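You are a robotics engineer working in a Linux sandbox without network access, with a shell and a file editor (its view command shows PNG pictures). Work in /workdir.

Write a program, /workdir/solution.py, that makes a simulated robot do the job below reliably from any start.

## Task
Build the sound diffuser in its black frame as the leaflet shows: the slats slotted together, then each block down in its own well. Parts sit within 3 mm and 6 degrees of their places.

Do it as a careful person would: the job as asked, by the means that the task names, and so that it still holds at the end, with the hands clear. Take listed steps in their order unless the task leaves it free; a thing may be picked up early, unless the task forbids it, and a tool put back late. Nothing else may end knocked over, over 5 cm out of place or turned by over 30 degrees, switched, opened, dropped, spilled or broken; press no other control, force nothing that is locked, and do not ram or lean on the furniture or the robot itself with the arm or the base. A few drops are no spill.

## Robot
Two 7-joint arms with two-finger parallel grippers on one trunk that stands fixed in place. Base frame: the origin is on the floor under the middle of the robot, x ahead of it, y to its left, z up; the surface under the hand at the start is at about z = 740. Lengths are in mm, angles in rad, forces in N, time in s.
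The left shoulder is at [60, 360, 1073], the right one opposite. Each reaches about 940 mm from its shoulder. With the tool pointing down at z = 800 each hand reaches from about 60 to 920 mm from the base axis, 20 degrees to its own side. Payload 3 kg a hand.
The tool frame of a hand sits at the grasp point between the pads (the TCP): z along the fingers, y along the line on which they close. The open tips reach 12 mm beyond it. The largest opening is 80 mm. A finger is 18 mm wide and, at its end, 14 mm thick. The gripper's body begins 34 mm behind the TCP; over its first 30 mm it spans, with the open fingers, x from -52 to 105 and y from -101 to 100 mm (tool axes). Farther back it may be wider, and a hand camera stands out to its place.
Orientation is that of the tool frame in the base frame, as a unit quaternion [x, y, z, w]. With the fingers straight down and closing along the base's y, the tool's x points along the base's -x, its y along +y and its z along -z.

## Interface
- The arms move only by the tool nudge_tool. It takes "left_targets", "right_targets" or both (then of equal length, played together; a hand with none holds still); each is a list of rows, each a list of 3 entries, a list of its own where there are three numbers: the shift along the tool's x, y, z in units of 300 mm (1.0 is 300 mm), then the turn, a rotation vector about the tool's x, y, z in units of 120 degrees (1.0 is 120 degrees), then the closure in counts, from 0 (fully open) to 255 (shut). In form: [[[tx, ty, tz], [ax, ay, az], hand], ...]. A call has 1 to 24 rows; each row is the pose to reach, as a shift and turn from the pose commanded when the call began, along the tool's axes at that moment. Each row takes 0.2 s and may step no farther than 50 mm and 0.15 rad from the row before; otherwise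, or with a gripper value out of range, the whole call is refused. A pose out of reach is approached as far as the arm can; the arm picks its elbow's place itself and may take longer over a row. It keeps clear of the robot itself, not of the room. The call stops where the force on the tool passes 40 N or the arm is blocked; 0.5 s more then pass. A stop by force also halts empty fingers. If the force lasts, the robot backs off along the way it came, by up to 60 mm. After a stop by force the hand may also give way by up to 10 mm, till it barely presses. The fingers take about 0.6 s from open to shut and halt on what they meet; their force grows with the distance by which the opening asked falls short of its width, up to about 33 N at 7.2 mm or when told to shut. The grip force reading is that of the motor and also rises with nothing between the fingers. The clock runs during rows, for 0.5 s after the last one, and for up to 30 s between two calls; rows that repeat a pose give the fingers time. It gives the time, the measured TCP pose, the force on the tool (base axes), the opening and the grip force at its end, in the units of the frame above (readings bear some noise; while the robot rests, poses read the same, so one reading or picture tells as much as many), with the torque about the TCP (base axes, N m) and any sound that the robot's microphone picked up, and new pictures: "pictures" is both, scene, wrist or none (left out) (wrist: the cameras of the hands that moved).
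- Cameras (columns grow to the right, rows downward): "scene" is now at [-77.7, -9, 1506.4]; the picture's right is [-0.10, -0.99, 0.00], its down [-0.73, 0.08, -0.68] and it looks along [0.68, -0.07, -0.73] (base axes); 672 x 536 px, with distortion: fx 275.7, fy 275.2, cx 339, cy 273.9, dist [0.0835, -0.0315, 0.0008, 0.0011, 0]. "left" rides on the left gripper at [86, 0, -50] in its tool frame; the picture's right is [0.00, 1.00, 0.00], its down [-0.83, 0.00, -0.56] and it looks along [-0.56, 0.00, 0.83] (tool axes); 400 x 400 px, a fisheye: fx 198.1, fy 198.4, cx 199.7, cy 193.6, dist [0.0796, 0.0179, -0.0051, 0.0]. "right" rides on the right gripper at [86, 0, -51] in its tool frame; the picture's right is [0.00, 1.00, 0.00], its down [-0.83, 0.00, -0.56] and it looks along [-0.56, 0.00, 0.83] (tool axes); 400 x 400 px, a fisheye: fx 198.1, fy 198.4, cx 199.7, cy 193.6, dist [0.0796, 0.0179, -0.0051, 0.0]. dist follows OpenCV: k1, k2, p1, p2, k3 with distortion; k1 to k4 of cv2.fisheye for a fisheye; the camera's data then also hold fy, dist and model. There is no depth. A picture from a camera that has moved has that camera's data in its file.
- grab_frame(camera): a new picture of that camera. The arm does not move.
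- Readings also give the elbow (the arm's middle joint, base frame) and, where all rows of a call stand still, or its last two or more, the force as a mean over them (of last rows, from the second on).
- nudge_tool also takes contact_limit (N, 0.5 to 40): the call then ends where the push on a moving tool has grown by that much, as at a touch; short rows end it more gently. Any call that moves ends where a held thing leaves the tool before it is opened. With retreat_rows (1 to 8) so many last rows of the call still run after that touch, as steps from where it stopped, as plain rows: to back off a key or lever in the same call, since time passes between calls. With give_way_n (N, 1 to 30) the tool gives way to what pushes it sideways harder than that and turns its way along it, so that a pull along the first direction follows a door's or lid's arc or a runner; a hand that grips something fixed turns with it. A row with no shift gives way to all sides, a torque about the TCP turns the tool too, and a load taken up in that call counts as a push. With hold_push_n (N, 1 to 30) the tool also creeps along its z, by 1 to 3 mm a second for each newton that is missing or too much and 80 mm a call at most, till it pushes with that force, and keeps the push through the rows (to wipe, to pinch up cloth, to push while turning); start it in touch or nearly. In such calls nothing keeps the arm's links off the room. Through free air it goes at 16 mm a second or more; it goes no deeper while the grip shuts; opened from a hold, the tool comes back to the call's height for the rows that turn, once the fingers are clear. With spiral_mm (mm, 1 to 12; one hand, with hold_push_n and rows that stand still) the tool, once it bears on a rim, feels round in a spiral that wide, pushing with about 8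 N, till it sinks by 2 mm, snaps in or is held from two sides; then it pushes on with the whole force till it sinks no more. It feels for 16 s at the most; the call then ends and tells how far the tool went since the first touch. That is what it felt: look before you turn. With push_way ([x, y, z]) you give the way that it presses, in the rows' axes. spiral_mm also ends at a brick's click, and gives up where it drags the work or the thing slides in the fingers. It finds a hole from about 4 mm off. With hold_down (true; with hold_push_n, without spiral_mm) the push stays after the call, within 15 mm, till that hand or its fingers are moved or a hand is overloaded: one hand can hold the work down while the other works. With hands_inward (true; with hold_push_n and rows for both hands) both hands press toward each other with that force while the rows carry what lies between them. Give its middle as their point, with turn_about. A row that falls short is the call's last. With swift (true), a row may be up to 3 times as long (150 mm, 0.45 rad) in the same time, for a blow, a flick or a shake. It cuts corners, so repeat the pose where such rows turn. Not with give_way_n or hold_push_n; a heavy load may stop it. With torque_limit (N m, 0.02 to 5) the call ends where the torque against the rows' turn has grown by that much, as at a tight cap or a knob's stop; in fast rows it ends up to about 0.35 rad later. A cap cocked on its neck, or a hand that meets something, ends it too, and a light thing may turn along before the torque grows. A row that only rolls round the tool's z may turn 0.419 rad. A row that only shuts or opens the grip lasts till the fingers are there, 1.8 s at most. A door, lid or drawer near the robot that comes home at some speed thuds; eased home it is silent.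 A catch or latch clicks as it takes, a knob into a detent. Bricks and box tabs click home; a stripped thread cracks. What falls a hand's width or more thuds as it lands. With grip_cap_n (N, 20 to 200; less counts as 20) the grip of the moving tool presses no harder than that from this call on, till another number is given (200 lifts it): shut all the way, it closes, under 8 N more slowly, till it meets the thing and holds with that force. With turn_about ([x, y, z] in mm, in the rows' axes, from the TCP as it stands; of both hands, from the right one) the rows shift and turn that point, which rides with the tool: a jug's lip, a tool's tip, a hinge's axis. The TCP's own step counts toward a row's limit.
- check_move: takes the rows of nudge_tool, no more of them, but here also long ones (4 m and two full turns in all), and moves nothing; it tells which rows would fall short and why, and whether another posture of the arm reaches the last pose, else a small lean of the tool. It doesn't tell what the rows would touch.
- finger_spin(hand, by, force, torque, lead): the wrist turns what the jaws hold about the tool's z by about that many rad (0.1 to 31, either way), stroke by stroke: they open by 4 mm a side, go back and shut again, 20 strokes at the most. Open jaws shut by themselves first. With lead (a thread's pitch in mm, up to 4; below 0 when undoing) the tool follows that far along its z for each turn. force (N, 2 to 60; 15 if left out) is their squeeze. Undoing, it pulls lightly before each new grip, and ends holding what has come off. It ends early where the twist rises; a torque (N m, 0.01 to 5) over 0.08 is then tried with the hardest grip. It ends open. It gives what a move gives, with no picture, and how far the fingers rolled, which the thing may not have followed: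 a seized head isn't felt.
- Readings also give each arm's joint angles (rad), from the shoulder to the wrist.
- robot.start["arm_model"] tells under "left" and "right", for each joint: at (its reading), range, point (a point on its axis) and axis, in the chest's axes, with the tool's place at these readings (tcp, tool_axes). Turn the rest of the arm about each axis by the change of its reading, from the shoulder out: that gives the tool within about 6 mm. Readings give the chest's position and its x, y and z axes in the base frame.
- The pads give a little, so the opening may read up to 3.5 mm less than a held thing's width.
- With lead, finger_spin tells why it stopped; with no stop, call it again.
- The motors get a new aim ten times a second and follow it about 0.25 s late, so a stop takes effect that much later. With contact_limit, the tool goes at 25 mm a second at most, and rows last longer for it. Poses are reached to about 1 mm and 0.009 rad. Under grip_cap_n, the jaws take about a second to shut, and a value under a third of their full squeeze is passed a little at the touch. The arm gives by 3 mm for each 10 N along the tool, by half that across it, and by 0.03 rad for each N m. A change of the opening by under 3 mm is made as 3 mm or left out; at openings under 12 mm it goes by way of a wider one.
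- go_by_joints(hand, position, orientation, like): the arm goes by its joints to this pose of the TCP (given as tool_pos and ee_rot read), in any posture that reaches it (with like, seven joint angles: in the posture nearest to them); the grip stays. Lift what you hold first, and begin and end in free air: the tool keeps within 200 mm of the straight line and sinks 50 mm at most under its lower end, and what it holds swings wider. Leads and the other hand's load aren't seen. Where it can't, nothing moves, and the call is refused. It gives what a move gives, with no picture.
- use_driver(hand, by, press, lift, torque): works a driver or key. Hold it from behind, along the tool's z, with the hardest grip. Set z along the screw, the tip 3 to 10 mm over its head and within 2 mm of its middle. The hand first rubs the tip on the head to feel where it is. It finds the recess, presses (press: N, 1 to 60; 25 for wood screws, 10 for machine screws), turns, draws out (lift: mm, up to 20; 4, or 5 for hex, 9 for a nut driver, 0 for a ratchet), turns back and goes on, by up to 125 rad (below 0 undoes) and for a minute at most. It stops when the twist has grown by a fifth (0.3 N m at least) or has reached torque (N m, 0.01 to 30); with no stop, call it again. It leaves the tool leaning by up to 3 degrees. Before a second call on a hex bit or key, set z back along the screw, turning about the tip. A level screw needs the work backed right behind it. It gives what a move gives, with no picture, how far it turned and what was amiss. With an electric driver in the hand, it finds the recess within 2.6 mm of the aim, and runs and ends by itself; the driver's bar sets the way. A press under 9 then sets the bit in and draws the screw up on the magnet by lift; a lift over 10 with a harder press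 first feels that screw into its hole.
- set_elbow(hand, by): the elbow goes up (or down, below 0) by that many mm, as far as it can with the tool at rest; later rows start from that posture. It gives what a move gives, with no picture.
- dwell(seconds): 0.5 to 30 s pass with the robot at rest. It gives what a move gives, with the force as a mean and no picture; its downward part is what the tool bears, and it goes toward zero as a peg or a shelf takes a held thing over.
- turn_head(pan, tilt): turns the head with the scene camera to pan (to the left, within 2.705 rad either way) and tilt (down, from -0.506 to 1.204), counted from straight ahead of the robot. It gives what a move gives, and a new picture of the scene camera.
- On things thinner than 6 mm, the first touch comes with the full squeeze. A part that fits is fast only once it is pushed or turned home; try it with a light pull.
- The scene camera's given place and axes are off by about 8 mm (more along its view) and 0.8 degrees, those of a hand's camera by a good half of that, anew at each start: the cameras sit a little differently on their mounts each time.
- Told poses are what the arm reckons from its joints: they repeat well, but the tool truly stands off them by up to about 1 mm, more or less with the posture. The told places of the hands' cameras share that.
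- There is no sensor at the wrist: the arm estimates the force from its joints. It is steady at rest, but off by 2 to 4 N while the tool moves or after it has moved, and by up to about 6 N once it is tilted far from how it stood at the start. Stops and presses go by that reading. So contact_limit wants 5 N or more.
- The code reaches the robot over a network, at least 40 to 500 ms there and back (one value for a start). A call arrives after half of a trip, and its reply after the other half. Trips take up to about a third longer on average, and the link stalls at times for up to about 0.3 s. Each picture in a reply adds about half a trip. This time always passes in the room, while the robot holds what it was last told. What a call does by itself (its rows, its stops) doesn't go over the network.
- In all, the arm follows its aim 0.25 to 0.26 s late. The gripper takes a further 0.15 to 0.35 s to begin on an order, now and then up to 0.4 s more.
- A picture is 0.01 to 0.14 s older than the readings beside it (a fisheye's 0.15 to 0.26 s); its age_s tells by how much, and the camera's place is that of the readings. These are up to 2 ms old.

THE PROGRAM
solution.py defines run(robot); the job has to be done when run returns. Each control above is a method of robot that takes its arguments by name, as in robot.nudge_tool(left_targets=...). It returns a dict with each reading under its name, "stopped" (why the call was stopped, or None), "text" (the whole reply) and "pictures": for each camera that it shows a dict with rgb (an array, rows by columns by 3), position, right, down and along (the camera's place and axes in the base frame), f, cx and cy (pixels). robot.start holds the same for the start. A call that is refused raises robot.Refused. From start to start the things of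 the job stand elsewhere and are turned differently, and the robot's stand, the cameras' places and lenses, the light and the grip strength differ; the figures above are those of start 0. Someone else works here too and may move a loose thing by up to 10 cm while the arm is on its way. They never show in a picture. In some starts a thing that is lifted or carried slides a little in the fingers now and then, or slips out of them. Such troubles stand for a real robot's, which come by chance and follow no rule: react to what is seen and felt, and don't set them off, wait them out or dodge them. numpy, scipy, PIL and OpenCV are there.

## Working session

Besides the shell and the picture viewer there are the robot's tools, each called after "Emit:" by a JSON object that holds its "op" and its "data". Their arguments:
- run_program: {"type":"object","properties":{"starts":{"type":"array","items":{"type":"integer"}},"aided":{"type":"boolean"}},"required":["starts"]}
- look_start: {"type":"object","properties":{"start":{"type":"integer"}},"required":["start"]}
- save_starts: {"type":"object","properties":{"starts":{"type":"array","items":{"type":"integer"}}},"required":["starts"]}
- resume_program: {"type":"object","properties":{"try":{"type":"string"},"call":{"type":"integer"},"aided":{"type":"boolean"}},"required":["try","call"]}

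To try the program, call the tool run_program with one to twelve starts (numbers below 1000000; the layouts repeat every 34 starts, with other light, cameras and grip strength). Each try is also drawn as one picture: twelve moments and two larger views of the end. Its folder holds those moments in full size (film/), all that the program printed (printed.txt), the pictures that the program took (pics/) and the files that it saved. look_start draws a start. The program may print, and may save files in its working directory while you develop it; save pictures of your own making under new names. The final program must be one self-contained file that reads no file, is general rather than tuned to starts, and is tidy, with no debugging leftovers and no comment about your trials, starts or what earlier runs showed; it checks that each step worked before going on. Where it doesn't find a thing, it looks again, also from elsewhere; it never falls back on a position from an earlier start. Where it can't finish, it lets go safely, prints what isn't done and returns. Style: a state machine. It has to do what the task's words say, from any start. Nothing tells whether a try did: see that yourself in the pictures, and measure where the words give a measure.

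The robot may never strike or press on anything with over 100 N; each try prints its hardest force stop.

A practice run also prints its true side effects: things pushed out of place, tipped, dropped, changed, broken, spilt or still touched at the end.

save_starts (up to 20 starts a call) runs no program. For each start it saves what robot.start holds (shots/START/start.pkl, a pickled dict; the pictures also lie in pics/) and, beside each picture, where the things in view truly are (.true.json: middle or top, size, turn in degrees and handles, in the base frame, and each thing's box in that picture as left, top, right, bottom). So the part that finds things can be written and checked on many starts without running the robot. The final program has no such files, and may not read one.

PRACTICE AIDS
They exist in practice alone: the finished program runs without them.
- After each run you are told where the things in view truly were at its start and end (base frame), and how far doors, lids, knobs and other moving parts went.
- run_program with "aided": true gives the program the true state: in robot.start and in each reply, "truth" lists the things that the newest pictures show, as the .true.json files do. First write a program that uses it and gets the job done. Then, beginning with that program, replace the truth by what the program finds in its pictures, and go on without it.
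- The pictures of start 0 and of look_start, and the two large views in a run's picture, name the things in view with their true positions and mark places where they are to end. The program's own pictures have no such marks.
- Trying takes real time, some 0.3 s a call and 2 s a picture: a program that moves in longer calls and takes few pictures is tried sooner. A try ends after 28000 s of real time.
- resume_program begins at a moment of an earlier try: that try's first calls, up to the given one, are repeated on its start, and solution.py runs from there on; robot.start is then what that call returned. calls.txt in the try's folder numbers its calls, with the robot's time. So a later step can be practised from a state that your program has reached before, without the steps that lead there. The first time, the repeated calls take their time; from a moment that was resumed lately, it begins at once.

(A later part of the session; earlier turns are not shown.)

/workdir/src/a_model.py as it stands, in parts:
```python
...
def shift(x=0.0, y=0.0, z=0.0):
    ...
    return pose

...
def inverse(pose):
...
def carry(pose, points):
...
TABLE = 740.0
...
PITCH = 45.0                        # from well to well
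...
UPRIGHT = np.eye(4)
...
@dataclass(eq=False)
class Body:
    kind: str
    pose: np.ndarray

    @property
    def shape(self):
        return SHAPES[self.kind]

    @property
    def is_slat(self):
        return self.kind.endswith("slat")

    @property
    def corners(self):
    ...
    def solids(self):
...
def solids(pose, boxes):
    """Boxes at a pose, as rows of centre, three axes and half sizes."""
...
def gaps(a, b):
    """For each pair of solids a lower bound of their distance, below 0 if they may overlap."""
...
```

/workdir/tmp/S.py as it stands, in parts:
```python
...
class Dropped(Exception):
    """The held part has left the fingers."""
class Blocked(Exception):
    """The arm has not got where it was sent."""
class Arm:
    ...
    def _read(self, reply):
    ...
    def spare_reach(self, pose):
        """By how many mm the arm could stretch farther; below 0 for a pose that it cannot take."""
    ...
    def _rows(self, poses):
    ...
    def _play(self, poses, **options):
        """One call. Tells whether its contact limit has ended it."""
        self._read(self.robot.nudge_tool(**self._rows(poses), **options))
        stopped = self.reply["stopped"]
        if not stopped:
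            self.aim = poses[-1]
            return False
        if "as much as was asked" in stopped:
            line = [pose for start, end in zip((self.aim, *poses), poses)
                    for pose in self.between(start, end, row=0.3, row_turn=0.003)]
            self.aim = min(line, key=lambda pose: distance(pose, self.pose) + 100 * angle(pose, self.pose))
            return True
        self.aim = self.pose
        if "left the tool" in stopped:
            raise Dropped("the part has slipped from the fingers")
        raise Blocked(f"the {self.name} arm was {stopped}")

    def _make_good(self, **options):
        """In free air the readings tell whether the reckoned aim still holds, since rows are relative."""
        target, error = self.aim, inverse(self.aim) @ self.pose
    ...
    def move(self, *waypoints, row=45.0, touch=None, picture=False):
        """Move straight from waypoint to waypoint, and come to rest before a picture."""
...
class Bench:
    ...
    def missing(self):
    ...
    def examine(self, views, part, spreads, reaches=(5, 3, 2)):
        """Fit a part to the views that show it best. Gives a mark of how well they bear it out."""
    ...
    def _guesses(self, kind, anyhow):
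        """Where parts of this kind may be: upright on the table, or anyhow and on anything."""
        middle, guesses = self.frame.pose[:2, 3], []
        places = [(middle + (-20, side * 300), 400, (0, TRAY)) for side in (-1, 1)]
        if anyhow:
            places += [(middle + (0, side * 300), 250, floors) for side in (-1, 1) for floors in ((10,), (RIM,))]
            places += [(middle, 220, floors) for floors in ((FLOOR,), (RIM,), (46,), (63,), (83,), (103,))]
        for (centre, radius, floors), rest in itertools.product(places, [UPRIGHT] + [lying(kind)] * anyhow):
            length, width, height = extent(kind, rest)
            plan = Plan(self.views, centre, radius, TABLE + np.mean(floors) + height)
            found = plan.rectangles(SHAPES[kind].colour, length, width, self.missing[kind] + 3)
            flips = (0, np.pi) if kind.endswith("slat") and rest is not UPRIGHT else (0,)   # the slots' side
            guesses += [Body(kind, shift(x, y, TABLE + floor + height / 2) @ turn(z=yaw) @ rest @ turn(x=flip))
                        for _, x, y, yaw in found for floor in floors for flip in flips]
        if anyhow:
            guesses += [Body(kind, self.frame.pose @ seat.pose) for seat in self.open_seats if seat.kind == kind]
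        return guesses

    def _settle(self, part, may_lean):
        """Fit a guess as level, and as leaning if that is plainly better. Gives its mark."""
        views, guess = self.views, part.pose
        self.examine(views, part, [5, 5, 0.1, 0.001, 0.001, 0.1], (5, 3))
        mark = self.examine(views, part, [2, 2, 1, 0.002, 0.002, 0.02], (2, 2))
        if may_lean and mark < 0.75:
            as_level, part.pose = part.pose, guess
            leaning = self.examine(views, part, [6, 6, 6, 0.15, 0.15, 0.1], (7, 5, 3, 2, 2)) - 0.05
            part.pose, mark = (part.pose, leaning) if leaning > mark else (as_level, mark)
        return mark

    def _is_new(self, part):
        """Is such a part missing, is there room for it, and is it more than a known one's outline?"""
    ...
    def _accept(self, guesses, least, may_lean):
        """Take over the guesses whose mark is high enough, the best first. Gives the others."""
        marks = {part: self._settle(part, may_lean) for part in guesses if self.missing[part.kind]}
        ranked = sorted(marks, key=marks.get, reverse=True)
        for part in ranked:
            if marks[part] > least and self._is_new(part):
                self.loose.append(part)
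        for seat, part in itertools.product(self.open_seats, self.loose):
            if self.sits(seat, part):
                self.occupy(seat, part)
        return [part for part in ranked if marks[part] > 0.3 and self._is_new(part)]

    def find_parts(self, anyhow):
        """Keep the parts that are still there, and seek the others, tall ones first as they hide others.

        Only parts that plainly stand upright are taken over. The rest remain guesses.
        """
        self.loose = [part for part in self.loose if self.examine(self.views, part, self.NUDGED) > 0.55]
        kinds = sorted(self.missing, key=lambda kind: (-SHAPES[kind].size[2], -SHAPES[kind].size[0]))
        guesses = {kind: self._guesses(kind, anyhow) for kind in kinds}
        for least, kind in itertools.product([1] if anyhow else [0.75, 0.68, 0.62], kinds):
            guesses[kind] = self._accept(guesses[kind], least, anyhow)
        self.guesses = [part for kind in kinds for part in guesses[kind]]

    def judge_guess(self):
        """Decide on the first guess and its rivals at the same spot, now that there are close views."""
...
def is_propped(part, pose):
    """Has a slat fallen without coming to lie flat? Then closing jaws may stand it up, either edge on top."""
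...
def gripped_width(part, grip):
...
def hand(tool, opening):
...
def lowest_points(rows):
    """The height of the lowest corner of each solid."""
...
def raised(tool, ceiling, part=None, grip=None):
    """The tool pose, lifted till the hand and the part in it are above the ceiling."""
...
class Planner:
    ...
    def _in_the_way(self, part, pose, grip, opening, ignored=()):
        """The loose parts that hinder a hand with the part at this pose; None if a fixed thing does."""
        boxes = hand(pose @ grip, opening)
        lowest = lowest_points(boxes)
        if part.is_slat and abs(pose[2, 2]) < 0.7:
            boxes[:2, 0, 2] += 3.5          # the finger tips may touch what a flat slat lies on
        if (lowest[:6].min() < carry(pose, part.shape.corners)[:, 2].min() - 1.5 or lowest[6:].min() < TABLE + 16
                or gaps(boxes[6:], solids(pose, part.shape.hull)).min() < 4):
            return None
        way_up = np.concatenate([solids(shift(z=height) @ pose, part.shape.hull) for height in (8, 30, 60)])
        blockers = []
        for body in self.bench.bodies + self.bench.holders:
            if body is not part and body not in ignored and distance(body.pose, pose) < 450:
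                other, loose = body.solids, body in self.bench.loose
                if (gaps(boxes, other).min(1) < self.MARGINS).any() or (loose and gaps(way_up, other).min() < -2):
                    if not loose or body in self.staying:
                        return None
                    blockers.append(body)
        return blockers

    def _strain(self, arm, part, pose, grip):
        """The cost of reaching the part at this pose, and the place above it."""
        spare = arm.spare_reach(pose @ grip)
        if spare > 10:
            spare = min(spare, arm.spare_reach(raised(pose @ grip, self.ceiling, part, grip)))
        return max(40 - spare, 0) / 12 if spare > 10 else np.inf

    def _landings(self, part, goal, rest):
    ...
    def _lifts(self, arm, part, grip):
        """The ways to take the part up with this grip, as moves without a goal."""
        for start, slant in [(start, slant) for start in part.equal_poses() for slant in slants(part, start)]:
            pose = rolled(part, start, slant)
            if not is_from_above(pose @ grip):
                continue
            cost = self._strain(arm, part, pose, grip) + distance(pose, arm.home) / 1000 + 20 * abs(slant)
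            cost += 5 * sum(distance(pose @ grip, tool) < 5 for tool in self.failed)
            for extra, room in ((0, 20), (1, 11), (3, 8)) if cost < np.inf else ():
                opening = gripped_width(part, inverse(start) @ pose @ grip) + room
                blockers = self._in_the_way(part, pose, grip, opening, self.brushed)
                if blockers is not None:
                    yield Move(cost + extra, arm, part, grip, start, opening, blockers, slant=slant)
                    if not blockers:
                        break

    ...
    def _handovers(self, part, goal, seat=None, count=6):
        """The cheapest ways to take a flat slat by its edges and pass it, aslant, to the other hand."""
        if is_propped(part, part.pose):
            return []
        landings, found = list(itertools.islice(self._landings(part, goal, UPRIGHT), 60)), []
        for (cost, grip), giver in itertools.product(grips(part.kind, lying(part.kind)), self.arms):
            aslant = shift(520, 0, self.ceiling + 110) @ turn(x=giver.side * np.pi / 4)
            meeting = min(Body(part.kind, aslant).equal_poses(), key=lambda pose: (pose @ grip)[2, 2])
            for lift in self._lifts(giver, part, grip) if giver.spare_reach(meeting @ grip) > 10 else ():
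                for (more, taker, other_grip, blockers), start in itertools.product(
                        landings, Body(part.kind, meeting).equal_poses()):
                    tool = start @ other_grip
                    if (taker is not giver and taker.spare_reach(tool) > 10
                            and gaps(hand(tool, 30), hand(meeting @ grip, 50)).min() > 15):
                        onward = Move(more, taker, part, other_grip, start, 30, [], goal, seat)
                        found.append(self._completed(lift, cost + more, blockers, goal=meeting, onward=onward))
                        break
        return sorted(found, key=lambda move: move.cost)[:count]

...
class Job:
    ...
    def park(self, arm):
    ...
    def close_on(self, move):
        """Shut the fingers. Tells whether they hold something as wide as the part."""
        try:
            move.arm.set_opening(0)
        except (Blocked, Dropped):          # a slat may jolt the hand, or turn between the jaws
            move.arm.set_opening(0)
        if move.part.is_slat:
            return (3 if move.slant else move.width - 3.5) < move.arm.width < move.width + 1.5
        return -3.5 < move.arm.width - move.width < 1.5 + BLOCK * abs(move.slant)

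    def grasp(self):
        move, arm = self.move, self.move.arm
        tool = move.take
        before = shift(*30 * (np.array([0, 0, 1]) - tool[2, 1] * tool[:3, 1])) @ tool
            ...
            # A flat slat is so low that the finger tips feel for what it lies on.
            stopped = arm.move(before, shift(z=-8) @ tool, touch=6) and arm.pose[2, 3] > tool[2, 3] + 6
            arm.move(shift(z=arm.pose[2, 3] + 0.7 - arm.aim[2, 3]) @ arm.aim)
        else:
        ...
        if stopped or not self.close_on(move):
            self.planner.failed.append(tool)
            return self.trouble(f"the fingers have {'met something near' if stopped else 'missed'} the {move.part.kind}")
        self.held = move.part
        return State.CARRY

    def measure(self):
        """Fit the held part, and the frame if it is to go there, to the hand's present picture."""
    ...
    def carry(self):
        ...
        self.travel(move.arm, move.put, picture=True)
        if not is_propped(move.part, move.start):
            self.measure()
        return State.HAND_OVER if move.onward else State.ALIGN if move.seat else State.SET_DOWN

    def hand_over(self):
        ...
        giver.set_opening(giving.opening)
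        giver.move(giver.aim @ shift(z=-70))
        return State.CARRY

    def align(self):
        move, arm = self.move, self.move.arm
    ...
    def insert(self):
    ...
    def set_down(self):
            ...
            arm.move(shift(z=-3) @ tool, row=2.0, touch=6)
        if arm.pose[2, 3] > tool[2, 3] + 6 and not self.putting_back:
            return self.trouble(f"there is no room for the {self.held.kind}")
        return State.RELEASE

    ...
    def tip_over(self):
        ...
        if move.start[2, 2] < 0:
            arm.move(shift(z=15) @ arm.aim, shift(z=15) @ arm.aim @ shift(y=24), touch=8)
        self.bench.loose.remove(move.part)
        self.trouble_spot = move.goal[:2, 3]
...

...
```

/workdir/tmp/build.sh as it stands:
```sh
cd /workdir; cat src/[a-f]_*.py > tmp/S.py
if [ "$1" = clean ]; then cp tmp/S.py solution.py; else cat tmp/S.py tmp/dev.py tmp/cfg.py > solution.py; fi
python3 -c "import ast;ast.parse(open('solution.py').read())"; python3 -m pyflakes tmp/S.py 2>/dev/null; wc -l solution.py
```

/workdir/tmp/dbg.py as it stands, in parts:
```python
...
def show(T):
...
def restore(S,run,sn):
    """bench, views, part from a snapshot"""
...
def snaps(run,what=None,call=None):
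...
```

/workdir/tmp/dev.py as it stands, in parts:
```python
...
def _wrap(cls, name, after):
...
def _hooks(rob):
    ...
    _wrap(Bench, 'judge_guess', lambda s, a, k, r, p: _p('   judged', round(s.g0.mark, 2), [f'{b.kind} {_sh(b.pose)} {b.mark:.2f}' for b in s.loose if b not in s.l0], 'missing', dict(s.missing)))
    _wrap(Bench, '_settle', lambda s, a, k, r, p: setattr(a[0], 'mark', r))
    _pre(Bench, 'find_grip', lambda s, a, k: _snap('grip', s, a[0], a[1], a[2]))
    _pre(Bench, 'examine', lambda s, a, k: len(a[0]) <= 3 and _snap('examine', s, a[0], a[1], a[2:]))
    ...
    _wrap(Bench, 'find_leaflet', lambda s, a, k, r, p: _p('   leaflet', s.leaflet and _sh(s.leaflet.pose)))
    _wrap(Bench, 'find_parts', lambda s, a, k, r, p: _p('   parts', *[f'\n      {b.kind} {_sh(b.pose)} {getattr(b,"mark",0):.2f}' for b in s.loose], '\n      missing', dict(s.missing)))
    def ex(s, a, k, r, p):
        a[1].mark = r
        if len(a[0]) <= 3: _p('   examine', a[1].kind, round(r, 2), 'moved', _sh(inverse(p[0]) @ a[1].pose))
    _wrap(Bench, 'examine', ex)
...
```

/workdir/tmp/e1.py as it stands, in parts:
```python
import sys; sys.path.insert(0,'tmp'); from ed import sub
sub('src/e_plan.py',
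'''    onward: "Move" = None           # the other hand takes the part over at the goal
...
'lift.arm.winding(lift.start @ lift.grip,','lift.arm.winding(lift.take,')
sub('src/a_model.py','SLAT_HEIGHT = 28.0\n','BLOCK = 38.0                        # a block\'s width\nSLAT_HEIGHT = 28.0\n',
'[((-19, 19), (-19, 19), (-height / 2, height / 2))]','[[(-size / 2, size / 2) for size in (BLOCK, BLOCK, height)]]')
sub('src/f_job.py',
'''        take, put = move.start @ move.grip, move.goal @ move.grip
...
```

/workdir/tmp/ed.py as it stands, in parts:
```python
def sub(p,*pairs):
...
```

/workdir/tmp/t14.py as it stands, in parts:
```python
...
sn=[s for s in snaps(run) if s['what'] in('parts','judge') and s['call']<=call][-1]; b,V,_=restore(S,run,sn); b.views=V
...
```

```bash
cd /workdir && python3 - <<'E'
import sys; sys.path.insert(0,'tmp')
from ed import sub
sub('src/a_model.py',
'''class Body:
    kind: str
    pose: np.ndarray
''','''class Body:
    kind: str
    pose: np.ndarray
    mark: float = 0.0               # how well the pictures bore it out when it was found
''')
sub('src/c_arm.py',
'''        if "left the tool" in stopped:
            raise Dropped("the part has slipped from the fingers")
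''','''        if "left the tool" in stopped:
            self._read(self.robot.nudge_tool(**self._rows([self.aim] * 6)))
            if self.width < 2.5:
                raise Dropped("the part has slipped from the fingers")
            raise Blocked("the part has turned between the fingers")
''')
sub('src/d_bench.py',
'''            flips = (0, np.pi) if kind.endswith("slat") and rest is not UPRIGHT else (0,)   # the slots' side
''','''            flips = (0, np.pi) if kind.endswith("slat") and anyhow else (0,)        # the slots' side
''',
'''        """Fit a guess as level, and as leaning if that is plainly better. Gives its mark."""
        views, guess = self.views, part.pose
        self.examine(views, part, [5, 5, 0.1, 0.001, 0.001, 0.1], (5, 3))
        mark = self.examine(views, part, [2, 2, 1, 0.002, 0.002, 0.02], (2, 2))
        if may_lean and mark < 0.75:
            as_level, part.pose = part.pose, guess
            leaning = self.examine(views, part, [6, 6, 6, 0.15, 0.15, 0.1], (7, 5, 3, 2, 2)) - 0.05
            part.pose, mark = (part.pose, leaning) if leaning > mark else (as_level, mark)
        return mark
''','''        """Fit and mark a guess: as level, or, if that is plainly better, as leaning or a slot farther on."""
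        def try_freely(pose):
            rival = Body(part.kind, pose)
            mark = self.examine(self.views, rival, [6, 6, 6, 0.15, 0.15, 0.1], (7, 5, 3, 2, 2)) - 0.05
            if mark > part.mark:
                part.pose, part.mark = rival.pose, mark

        guess = part.pose
        self.examine(self.views, part, [5, 5, 0.1, 0.001, 0.001, 0.1], (5, 3))
        part.mark = self.examine(self.views, part, [2, 2, 1, 0.002, 0.002, 0.02], (2, 2))
        if may_lean and part.mark < 0.75:
            try_freely(guess)
        if may_lean and part.is_slat and 0.45 < part.mark < 0.75:
            for pose in [part.pose @ shift(along) for along in (-PITCH, PITCH)]:
                try_freely(pose)
''',
'''        marks = {part: self._settle(part, may_lean) for part in guesses if self.missing[part.kind]}
        ranked = sorted(marks, key=marks.get, reverse=True)
        for part in ranked:
            if marks[part] > least and self._is_new(part):
''','''        guesses = [part for part in guesses if self.missing[part.kind]]
        for part in guesses:
            self._settle(part, may_lean)
        for part in sorted(guesses, key=lambda part: -part.mark):
            if part.mark > least and self._is_new(part):
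''',
'''        return [part for part in ranked if marks[part] > 0.3 and self._is_new(part)]
''','''        return [part for part in guesses if part.mark > 0.3 and self._is_new(part)]
''',
'''        self.guesses = [part for kind in kinds for part in guesses[kind]]
''','''        self.guesses = sorted((part for kind in kinds for part in guesses[kind]), key=lambda part: -part.mark)
''')
sub('src/e_plan.py',
'''        lowest = lowest_points(boxes)
        if part.is_slat and abs(pose[2, 2]) < 0.7:
            boxes[:2, 0, 2] += 3.5          # the finger tips may touch what a flat slat lies on
        if (lowest[:6].min() < carry(pose, part.shape.corners)[:, 2].min() - 1.5 or lowest[6:].min() < TABLE + 16
                or gaps(boxes[6:], solids(pose, part.shape.hull)).min() < 4):
            return None
''','''        if part.is_slat and abs(pose[2, 2]) < 0.7:
            boxes[:2, 0, 2] += 3.5          # the finger tips may touch what a flat slat lies on
        if lowest_points(boxes[6:]).min() < TABLE + 16 or gaps(boxes[6:], solids(pose, part.shape.hull)).min() < 4:
            return None
''',
'''        if spare > 10:
            spare = min(spare, arm.spare_reach(raised(pose @ grip, self.ceiling, part, grip)))
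        return max(40 - spare, 0) / 12 if spare > 10 else np.inf
''','''        if spare > 0:
            spare = min(spare, arm.spare_reach(raised(pose @ grip, self.ceiling, part, grip)))
        return max(40 - spare, 0) / 12 + 3 * max(10 - spare, 0) if spare > 0 else np.inf
''',
'''                opening = gripped_width(part, inverse(start) @ pose @ grip) + room
                blockers = self._in_the_way(part, pose, grip, opening, self.brushed)
                if blockers is not None:
''','''                opening = gripped_width(part, inverse(start) @ pose @ grip) + room
                if lowest_points(hand(pose @ grip, opening)).min() < part.corners[:, 2].min() - 1.5:
                    continue
                blockers = self._in_the_way(part, pose, grip, opening, self.brushed)
                if blockers is not None:
''',
'shift(520, 0, self.ceiling + 110)','shift(620, 0, self.ceiling + 90)')
sub('src/f_job.py',
'''            stopped = arm.move(before, shift(z=-8) @ tool, touch=6) and''','''            stopped = arm.move(before, shift(z=-5) @ tool, touch=6) and''',
'''            self.planner.failed.append(tool)
''','''            self.planner.failed.append(tool)
            self.bench.loose.remove(move.part)
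''',
'''        if not is_propped(move.part, move.start):
            self.measure()
''','''        if move.seat or move.onward or not self.held.is_slat:
            self.measure()
''',
'''        giver.move(giver.aim @ shift(z=-70))
''','''        giver.move(giver.aim @ shift(z=-70))
        for arm in (giver, taker):
            self.park(arm)
''',
'''        if arm.pose[2, 3] > tool[2, 3] + 6 and not self.putting_back:
''','''        if arm.pose[2, 3] > tool[2, 3] + (25 if self.held.is_slat else 6) and not self.putting_back:
''',
'''            arm.move(shift(z=15) @ arm.aim, shift(z=15) @ arm.aim @ shift(y=24), touch=8)
''','''            arm.move(shift(z=14) @ move.put, shift(z=14) @ move.put @ shift(y=24), touch=8)
''',
'''        except (Blocked, Dropped):          # a slat''','''        except (Blocked, Dropped):          # a slat''')
sub('tmp/dev.py',"""    _wrap(Bench, '_settle', lambda s, a, k, r, p: setattr(a[0], 'mark', r))
""","","        a[1].mark = r\n","        a[1].seen = r\n",'''{getattr(b,"mark",0):.2f}''','''{getattr(b,"seen",0):.2f}''')
E
sh tmp/build.sh; cat > tmp/t21.py <<'E'
# redo a survey + judging offline (with the views of the following judge snapshots)
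import sys; sys.path.insert(0,'/workdir/tmp')
from dbg import *
import S
for a in sys.argv[1:]:
    run,call=a.split(':'); run='runs/'+run; call=int(call); t=time.time()
    SN=snaps(run); sn=[s for s in SN if s['what']=='parts' and s['call']<=call][-1]; b,V,_=restore(S,run,sn); b.views=V
    n0=len(b.loose); b.find_parts(True)
    print(a,dict(b.missing),f'{time.time()-t:.0f}s'); 
    for g in b.guesses[:5]: print('   ',g.kind,show(g.pose),round(g.mark,2))
    js=[s for s in SN if s['what']=='judge' and sn['call']<s['call']<=call]
    if js and b.guesses:
        b.views=restore(S,run,js[0])[1]; l0=list(b.loose); b.judge_guess()
        print('  ->',[(g.kind,show(g.pose),round(g.mark,2)) for g in b.loose if g not in l0])
E
(python3 tmp/t21.py 016_start46:182 016_start53:51 016_start46:74 014_start61:118 > tmp/o1.txt 2>&1 & python3 tmp/t21.py 014_start35:53 015_start39:89 016_start61:106 014_start61:79 > tmp/o2.txt 2>&1; wait); cat tmp/o1.txt tmp/o2.txt;  python3 tmp/t14.py 016_start61 94
```

```text
1827 solution.py
016_start46:182 {'long slat': 1, 'short slat': 1} 56s
    short slat [389.06 199.34 757.94] [-0.    0.   90.35] 0.72
    short slat [391.13 192.32 763.87] [-13.99   1.19  89.95] 0.68
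    short slat [394.45 203.03 749.44] [-13.57   0.18  90.22] 0.57
    short slat [385.77 194.11 787.31] [-14.98   0.29  90.2 ] 0.57
    long slat [670.77 400.06 753.01] [-179.99    0.      0.67] 0.56
  -> []
016_start53:51 {'long slat': 1} 30s
    long slat [707.76  89.33 785.06] [ 0.5  14.68 90.4 ] 0.82
    long slat [707.76  89.33 785.06] [ 0.5  14.68 90.4 ] 0.82
    long slat [746.71 -27.25 751.95] [171.58   7.13  88.59] 0.45
    long slat [746.85 -27.38 751.34] [171.6    7.17  88.56] 0.44
    long slat [ 309.24 -286.41  757.97] [-174.11    0.47   90.22] 0.43
  -> [('long slat', '[707.56  89.39 785.01] [ 0.49 14.7  90.41]', np.float64(0.85))]
016_start46:74 {'long slat': 1} 29s
    long slat [705.85  64.07 762.11] [-0.33  2.66 95.75] 0.8
    long slat [705.82  64.07 762.18] [-0.34  2.66 95.75] 0.79
    long slat [705.86  64.07 762.08] [-0.32  2.65 95.75] 0.79
    long slat [705.76  64.03 762.29] [179.66   2.65  95.76] 0.44
    long slat [705.74  64.   762.34] [179.65   2.63  95.77] 0.44
014_start61:118 {'long slat': 1, 'short slat': 1} 47s
    long slat [821.65 155.59 756.77] [-0.03 -0.01 90.25] 0.79
    long slat [821.48 155.69 757.38] [-0.06  0.01 90.22] 0.77
    long slat [821.53 155.68 757.38] [-0.71 -0.01 90.22] 0.72
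    short slat [713.84 155.36 757.74] [-0.03 -0.01 89.97] 0.56
    long slat [821.62 155.48 756.76] [179.97   0.    90.23] 0.55
  -> [('long slat', '[821.5  155.62 756.21] [ 0.   -0.02 90.15]', np.float64(0.85))]
014_start35:53 {'long slat': 1} 33s
    long slat [684.79 156.28 757.34] [-0.    0.01 89.93] 0.92
    long slat [684.67 156.27 758.07] [-0.01  0.02 89.9 ] 0.85
    long slat [684.64 156.18 758.12] [179.99   0.02  89.9 ] 0.78
    long slat [684.78 156.17 757.33] [-180.      0.     89.93] 0.78
    long slat [684.67 156.25 758.18] [-0.32  0.3  89.86] 0.75
  -> [('long slat', '[684.64 156.7  758.01] [-0.05  0.05 89.93]', np.float64(0.85))]
015_start39:89 {'long slat': 1} 32s
    long slat [696.89 353.72 756.63] [-0.01  0.   90.19] 0.94
    long slat [696.78 353.68 757.17] [-0.02  0.01 90.18] 0.9
    long slat [696.58 353.65 758.09] [-0.03  0.01 90.17] 0.84
    long slat [696.87 353.59 756.71] [180.    -0.    90.19] 0.72
    long slat [696.73 353.54 757.31] [179.98   0.    90.18] 0.66
  -> [('long slat', '[696.72 353.71 757.  ] [-0.03  0.05 90.19]', np.float64(0.9))]
016_start61:106 {'short slat': 1} 23s
    short slat [641.72 155.09 758.1 ] [ 0.01  0.   89.83] 0.58
    short slat [ 535.35 -328.4   857.06] [ 0.    0.   85.38] 0.54
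    short slat [641.58 155.12 758.2 ] [ 0.87  0.16 89.79] 0.53
    short slat [641.58 155.19 758.29] [ 0.89  0.19 89.78] 0.51
    short slat [586.99 -38.99 787.01] [ 0.   -0.   88.73] 0.47
  -> [('short slat', '[641.71 155.09 758.13] [ 0.03  0.01 89.83]', np.float64(0.59))]
014_start61:79 {'short slat': 1} 23s
    short slat [713.46 155.33 757.29] [-0.01 -0.01 90.01] 0.58
    short slat [ 570.97 -185.6   818.42] [175.15  -5.16  89.42] 0.52
    short slat [713.98 155.15 759.9 ] [-0.    0.01 89.88] 0.52
    short slat [ 360.32 -326.8   754.  ] [-0.    0.   90.32] 0.52
    short slat [ 361.21 -326.6   758.  ] [ 0.    0.   90.31] 0.52
  -> [('short slat', '[713.42 155.46 757.53] [ 0.01 -0.   89.97]', np.float64(0.62))]
[('long slat', '[850.94 157.57 745.5 ] [-90.02  -0.01  91.66]')]
0.2578761577606201 ('left', 'long slat', '[848.33 247.53 757.45] [179.98  14.99  91.65]', '[620.   0. 959.] [45.  0.  0.]', np.float64(15.64830855857397), 48.0, 0, True)
```

```bash
cd /workdir && ls && wc -l src/*.py && cat tmp/build.sh && cat tmp/cfg.py && cat tmp/dev.py
```

```text
pics
runs
shots
solution.py
src
start0
tmp
  285 src/a_model.py
  335 src/b_vision.py
  157 src/c_arm.py
  265 src/d_bench.py
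  290 src/e_plan.py
  374 src/f_job.py
 1706 total
cd /workdir; cat src/[a-f]_*.py > tmp/S.py
if [ "$1" = clean ]; then cp tmp/S.py solution.py; else cat tmp/S.py tmp/dev.py tmp/cfg.py > solution.py; fi
python3 -c "import ast;ast.parse(open('solution.py').read())"; python3 -m pyflakes tmp/S.py 2>/dev/null; wc -l solution.py
_DROP = dict(kinds=['slat'], most=3, p=0.7, lift=0.9, until='white', seed=2, scatter=(12, 20, (30, 70)))


# ======================= development add-on (not part of the final file) =======================
import pickle as _pk, time as _tm
np.set_printoptions(suppress=True, precision=2, linewidth=200)
_LOG = []; _RNG = []
def _p(*a): _LOG.append(' '.join(str(x) for x in a))
def _sh(T): return f"{T[:3,3].round(1)}{Rotation.from_matrix(T[:3,:3]).as_euler('xyz',degrees=True).round(1)}"
def _wrap(cls, name, after):
    f = getattr(cls, name)
    def g(s, *a, **k):
        pre = [x.pose.copy() for x in a if isinstance(x, Body)]
        r = f(s, *a, **k); after(s, a, k, r, pre); return r
    setattr(cls, name, g)
class _Rec:
    def __init__(s, r): s._r = r; s.start = r.start; s.Refused = r.Refused; s.calls = []; s.t = 0; s.n = 0
    job = None; plan = None; done = 0
    def _due(s, k):
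        j = s.job
        if not (s.plan and j.held and 'contact_limit' not in k and j.move.arm.name + '_targets' in k): return False
        rows = k[j.move.arm.name + '_targets']
        if rows[0][2] < 250 or np.linalg.norm(rows[-1][0]) < 0.05: return False
        s.plan[0] -= 1
        return s.plan[0] < 0
    def _drop(s, k):
        arm = s.job.move.arm; key = arm.name + '_targets'; rows = k[key]; cut = int(s.plan[1] * max(len(rows) - 4, 1)); s.plan = None; s.done += 1
        g = round(255 * (1 - (arm.width + 8) / 80))
        if _DROP.get('scatter') and s.lifting:
            R = _RNG[0]; part = s.job.held; low = s.job.move.grip
            T = shift(*R.uniform(-1, 1, 2) * _DROP['scatter'][0]) @ shift(z=R.uniform(*_DROP['scatter'][2])) @ arm.aim @ turn(x=R.uniform(-1, 1) * _DROP['scatter'][1] * DEGREE)
            if part.is_slat: T[1, 3] = arm.aim[1, 3] + R.normal(0, 3)
            up = shift(z=T[2, 3] - arm.aim[2, 3]) @ arm.aim
            rows = arm._rows(arm.between(arm.aim, up) + arm.between(up, T) + [T] * 3)[key]; cut = len(rows) - 2; g = 90
            if not part.is_slat: g = 0
        s._r.nudge_tool(**{key: rows[:cut] + [[r[0], r[1], g] for r in rows[cut:cut + 3]]})
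        o = s._r.nudge_tool(**{key: [[[0, 0, 0], [0, 0, 0], 255]] * 2})
        _p('   DROPPED on purpose at', o[arm.name + '_tool_pos'])
        o['stopped'] = 'the held thing left the tool'; return o
    def __getattr__(s, n):
        def g(**k):
            s.n += 1
            try: o = s._drop(k) if n == 'nudge_tool' and s._due(k) else getattr(s._r, n)(**k)
            except s._r.Refused as e:
                s.calls.append((n, k, str(e))); _p('REFUSED', n, e); raise
            c = dict(o); c.pop('truth', None)
            if c.get('pictures'): c['pictures'] = {h: {kk: vv for kk, vv in p.items() if kk != 'rgb'} for h, p in c['pictures'].items()}
            s.calls.append((n, k, c)); s.t = o.get('time_s', s.t)
            if n == 'check_move' and 'fall short' in o['text']: _p('   check', o['text'][:300])
            if n == 'go_by_joints': _p('   joints', k['hand'], o[k['hand'] + '_elbow'])
            return o
        return g
_SNAP = []
def _snap(what, b, views, part=None, extra=None):
    bodies = b.bodies
    _SNAP.append(dict(what=what, call=_ROB[0].n, views=[(v.tag, v.tool, v.opening_, v.camera.mount.copy()) for v in views],
        frame=b.frame and b.frame.pose.copy(), leaflet=b.leaflet and b.leaflet.pose.copy(), seats=[s.part and s.part.pose.copy() for s in b.seats] if False else [None if s.part is None else s.part.pose.copy() for s in b.seats],
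        loose=[(p.kind, p.pose.copy()) for p in b.loose], part=None if part is None else (part.kind, part.pose.copy(), bodies.index(part) if part in bodies else None), extra=extra))
_ROB = []
def _pre(cls, name, before):
    f = getattr(cls, name)
    def g(s, *a, **k):
        before(s, a, k); return f(s, *a, **k)
    setattr(cls, name, g)
def _hooks(rob):
    _ROB.append(rob)
    def vw(s, a, k, r, p): r.tag = (rob.n, s.name); r.opening_ = s.width
    _wrap(Arm, 'view', vw)
    _pre(Bench, 'track_frame', lambda s, a, k: _snap('frame', s, a[0], None, (a[1:], k)))
    _pre(Bench, 'find_parts', lambda s, a, k: _snap('parts', s, s.views, None, a + tuple(k.values())))
    _pre(Bench, 'judge_guess', lambda s, a, k: (_snap('judge', s, s.views, None, [(g.kind, g.pose.copy()) for g in s.guesses]), _p('   guess', s.guesses[0].kind, _sh(s.guesses[0].pose), round(s.guesses[0].mark, 2), 'of', len(s.guesses)), setattr(s, 'g0', s.guesses[0]), setattr(s, 'l0', list(s.loose))))
    _wrap(Bench, 'judge_guess', lambda s, a, k, r, p: _p('   judged', round(s.g0.mark, 2), [f'{b.kind} {_sh(b.pose)} {b.mark:.2f}' for b in s.loose if b not in s.l0], 'missing', dict(s.missing)))
    _pre(Bench, 'find_grip', lambda s, a, k: _snap('grip', s, a[0], a[1], a[2]))
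    _pre(Bench, 'examine', lambda s, a, k: len(a[0]) <= 3 and _snap('examine', s, a[0], a[1], a[2:]))
    _wrap(Bench, 'track_frame', lambda s, a, k, r, p: _p('   frame', round(r, 2), _sh(s.frame.pose)))
    _wrap(Bench, 'calibrate', lambda s, a, k, r, p: _p('   mount', r, _sh(a[0][0].camera.mount), _sh(s.frame.pose)))
    _wrap(Bench, 'find_leaflet', lambda s, a, k, r, p: _p('   leaflet', s.leaflet and _sh(s.leaflet.pose)))
    _wrap(Bench, 'find_parts', lambda s, a, k, r, p: _p('   parts', *[f'\n      {b.kind} {_sh(b.pose)} {getattr(b,"seen",0):.2f}' for b in s.loose], '\n      missing', dict(s.missing)))
    def ex(s, a, k, r, p):
        a[1].seen = r
        if len(a[0]) <= 3: _p('   examine', a[1].kind, round(r, 2), 'moved', _sh(inverse(p[0]) @ a[1].pose))
    _wrap(Bench, 'examine', ex)
    _wrap(Bench, 'find_grip', lambda s, a, k, r, p: _p('   grip', round(support([Matches(a[0][0], a[1], s.bodies, 2)]), 2), 'part moved in tool', _sh(inverse(r) @ a[2])))
    def fo(s, a, k, r, p):
        if len(a) > 1 and a[1] or k.get('touch'):
            _p('   touch', a[1] if len(a) > 1 else k.get('touch'), 'STOP' if r else 'free', 'short of end', (s.pose[:3, 3] - a[0][-1][:3, 3]).round(1), 'F', s.reply[s.name + '_contact_force'], 'T', s.reply[s.name + '_torque'])
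    _wrap(Arm, 'follow', fo)
    for st in State:
        n = st.name.lower()
        if hasattr(Job, n):
            def mk(n, f):
                def g(s):
                    t = _tm.process_time(); _p(f'#{len(rob.calls)} t{rob.t:.0f}', n.upper()); r = f(s); t = _tm.process_time() - t
                    if t > 3: _p(f'   cpu {t:.0f}')
                    m = s.move
                    if n == 'plan' and m and r is State.APPROACH:
                        _p('==', m.arm.name, m.seat.name if m.seat else ('handover ' if m.onward else 'aside ') + m.part.kind, 'from', _sh(m.start), 'to', _sh(m.goal), 'grip', _sh(m.grip @ DOWN), 'cost', round(m.cost, 1), 'open', round(m.opening), 'slant', round(m.slant / DEGREE))
                    if n == 'plan' and m and r is State.APPROACH:
                        rob.plan = None
                        if any(w in m.part.kind for w in _DROP['kinds']) and rob.done < _DROP['most'] and _RNG[0].random() < _DROP['p']:
                            rob.plan = [0, 0.7 * _RNG[0].random()] if _RNG[0].random() < _DROP['lift'] else [1, _RNG[0].random()]
                        rob.lifting = bool(rob.plan and rob.plan[0] == 0)
                        if _DROP['until'] and _DROP['until'] in s.bench.open_seats[0].kind: return State.FINISH
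                    if n == 'insert': _p('   end at', _sh(inverse(m.goal) @ m.arm.pose @ inverse(m.grip)), 'tries', s.tries)
                    if n == 'grasp': _p('   width', m.arm.width)
                    return r
                return g
            setattr(Job, n, mk(n, getattr(Job, n)))
    _wrap(Job, 'trouble', lambda s, a, k, r, p: _p('!!! TROUBLE', a[0]))
def run(robot):
    rob = _Rec(robot); _hooks(rob); Job.MOST_TROUBLES = 9 + _DROP['most']
    _RNG.append(np.random.default_rng(_DROP['seed'] + int(robot.start['pictures']['scene']['rgb'][::40, ::40].sum())))
    import builtins
    g = globals(); g['print'] = lambda *a: builtins.print(*a) if not str(a[0]).startswith('Placed') else None
    rob.job = Job(rob)
    try: rob.job.run()
    finally:
        open('log.txt', 'w').write('\n'.join(_LOG) + '\n')
        st = dict(robot.start); st.pop('pictures', None); st.pop('truth', None)
        _pk.dump(_SNAP, open('snaps.pkl', 'wb'))
        _pk.dump((st, rob.calls), open('calls.pkl', 'wb'))
```

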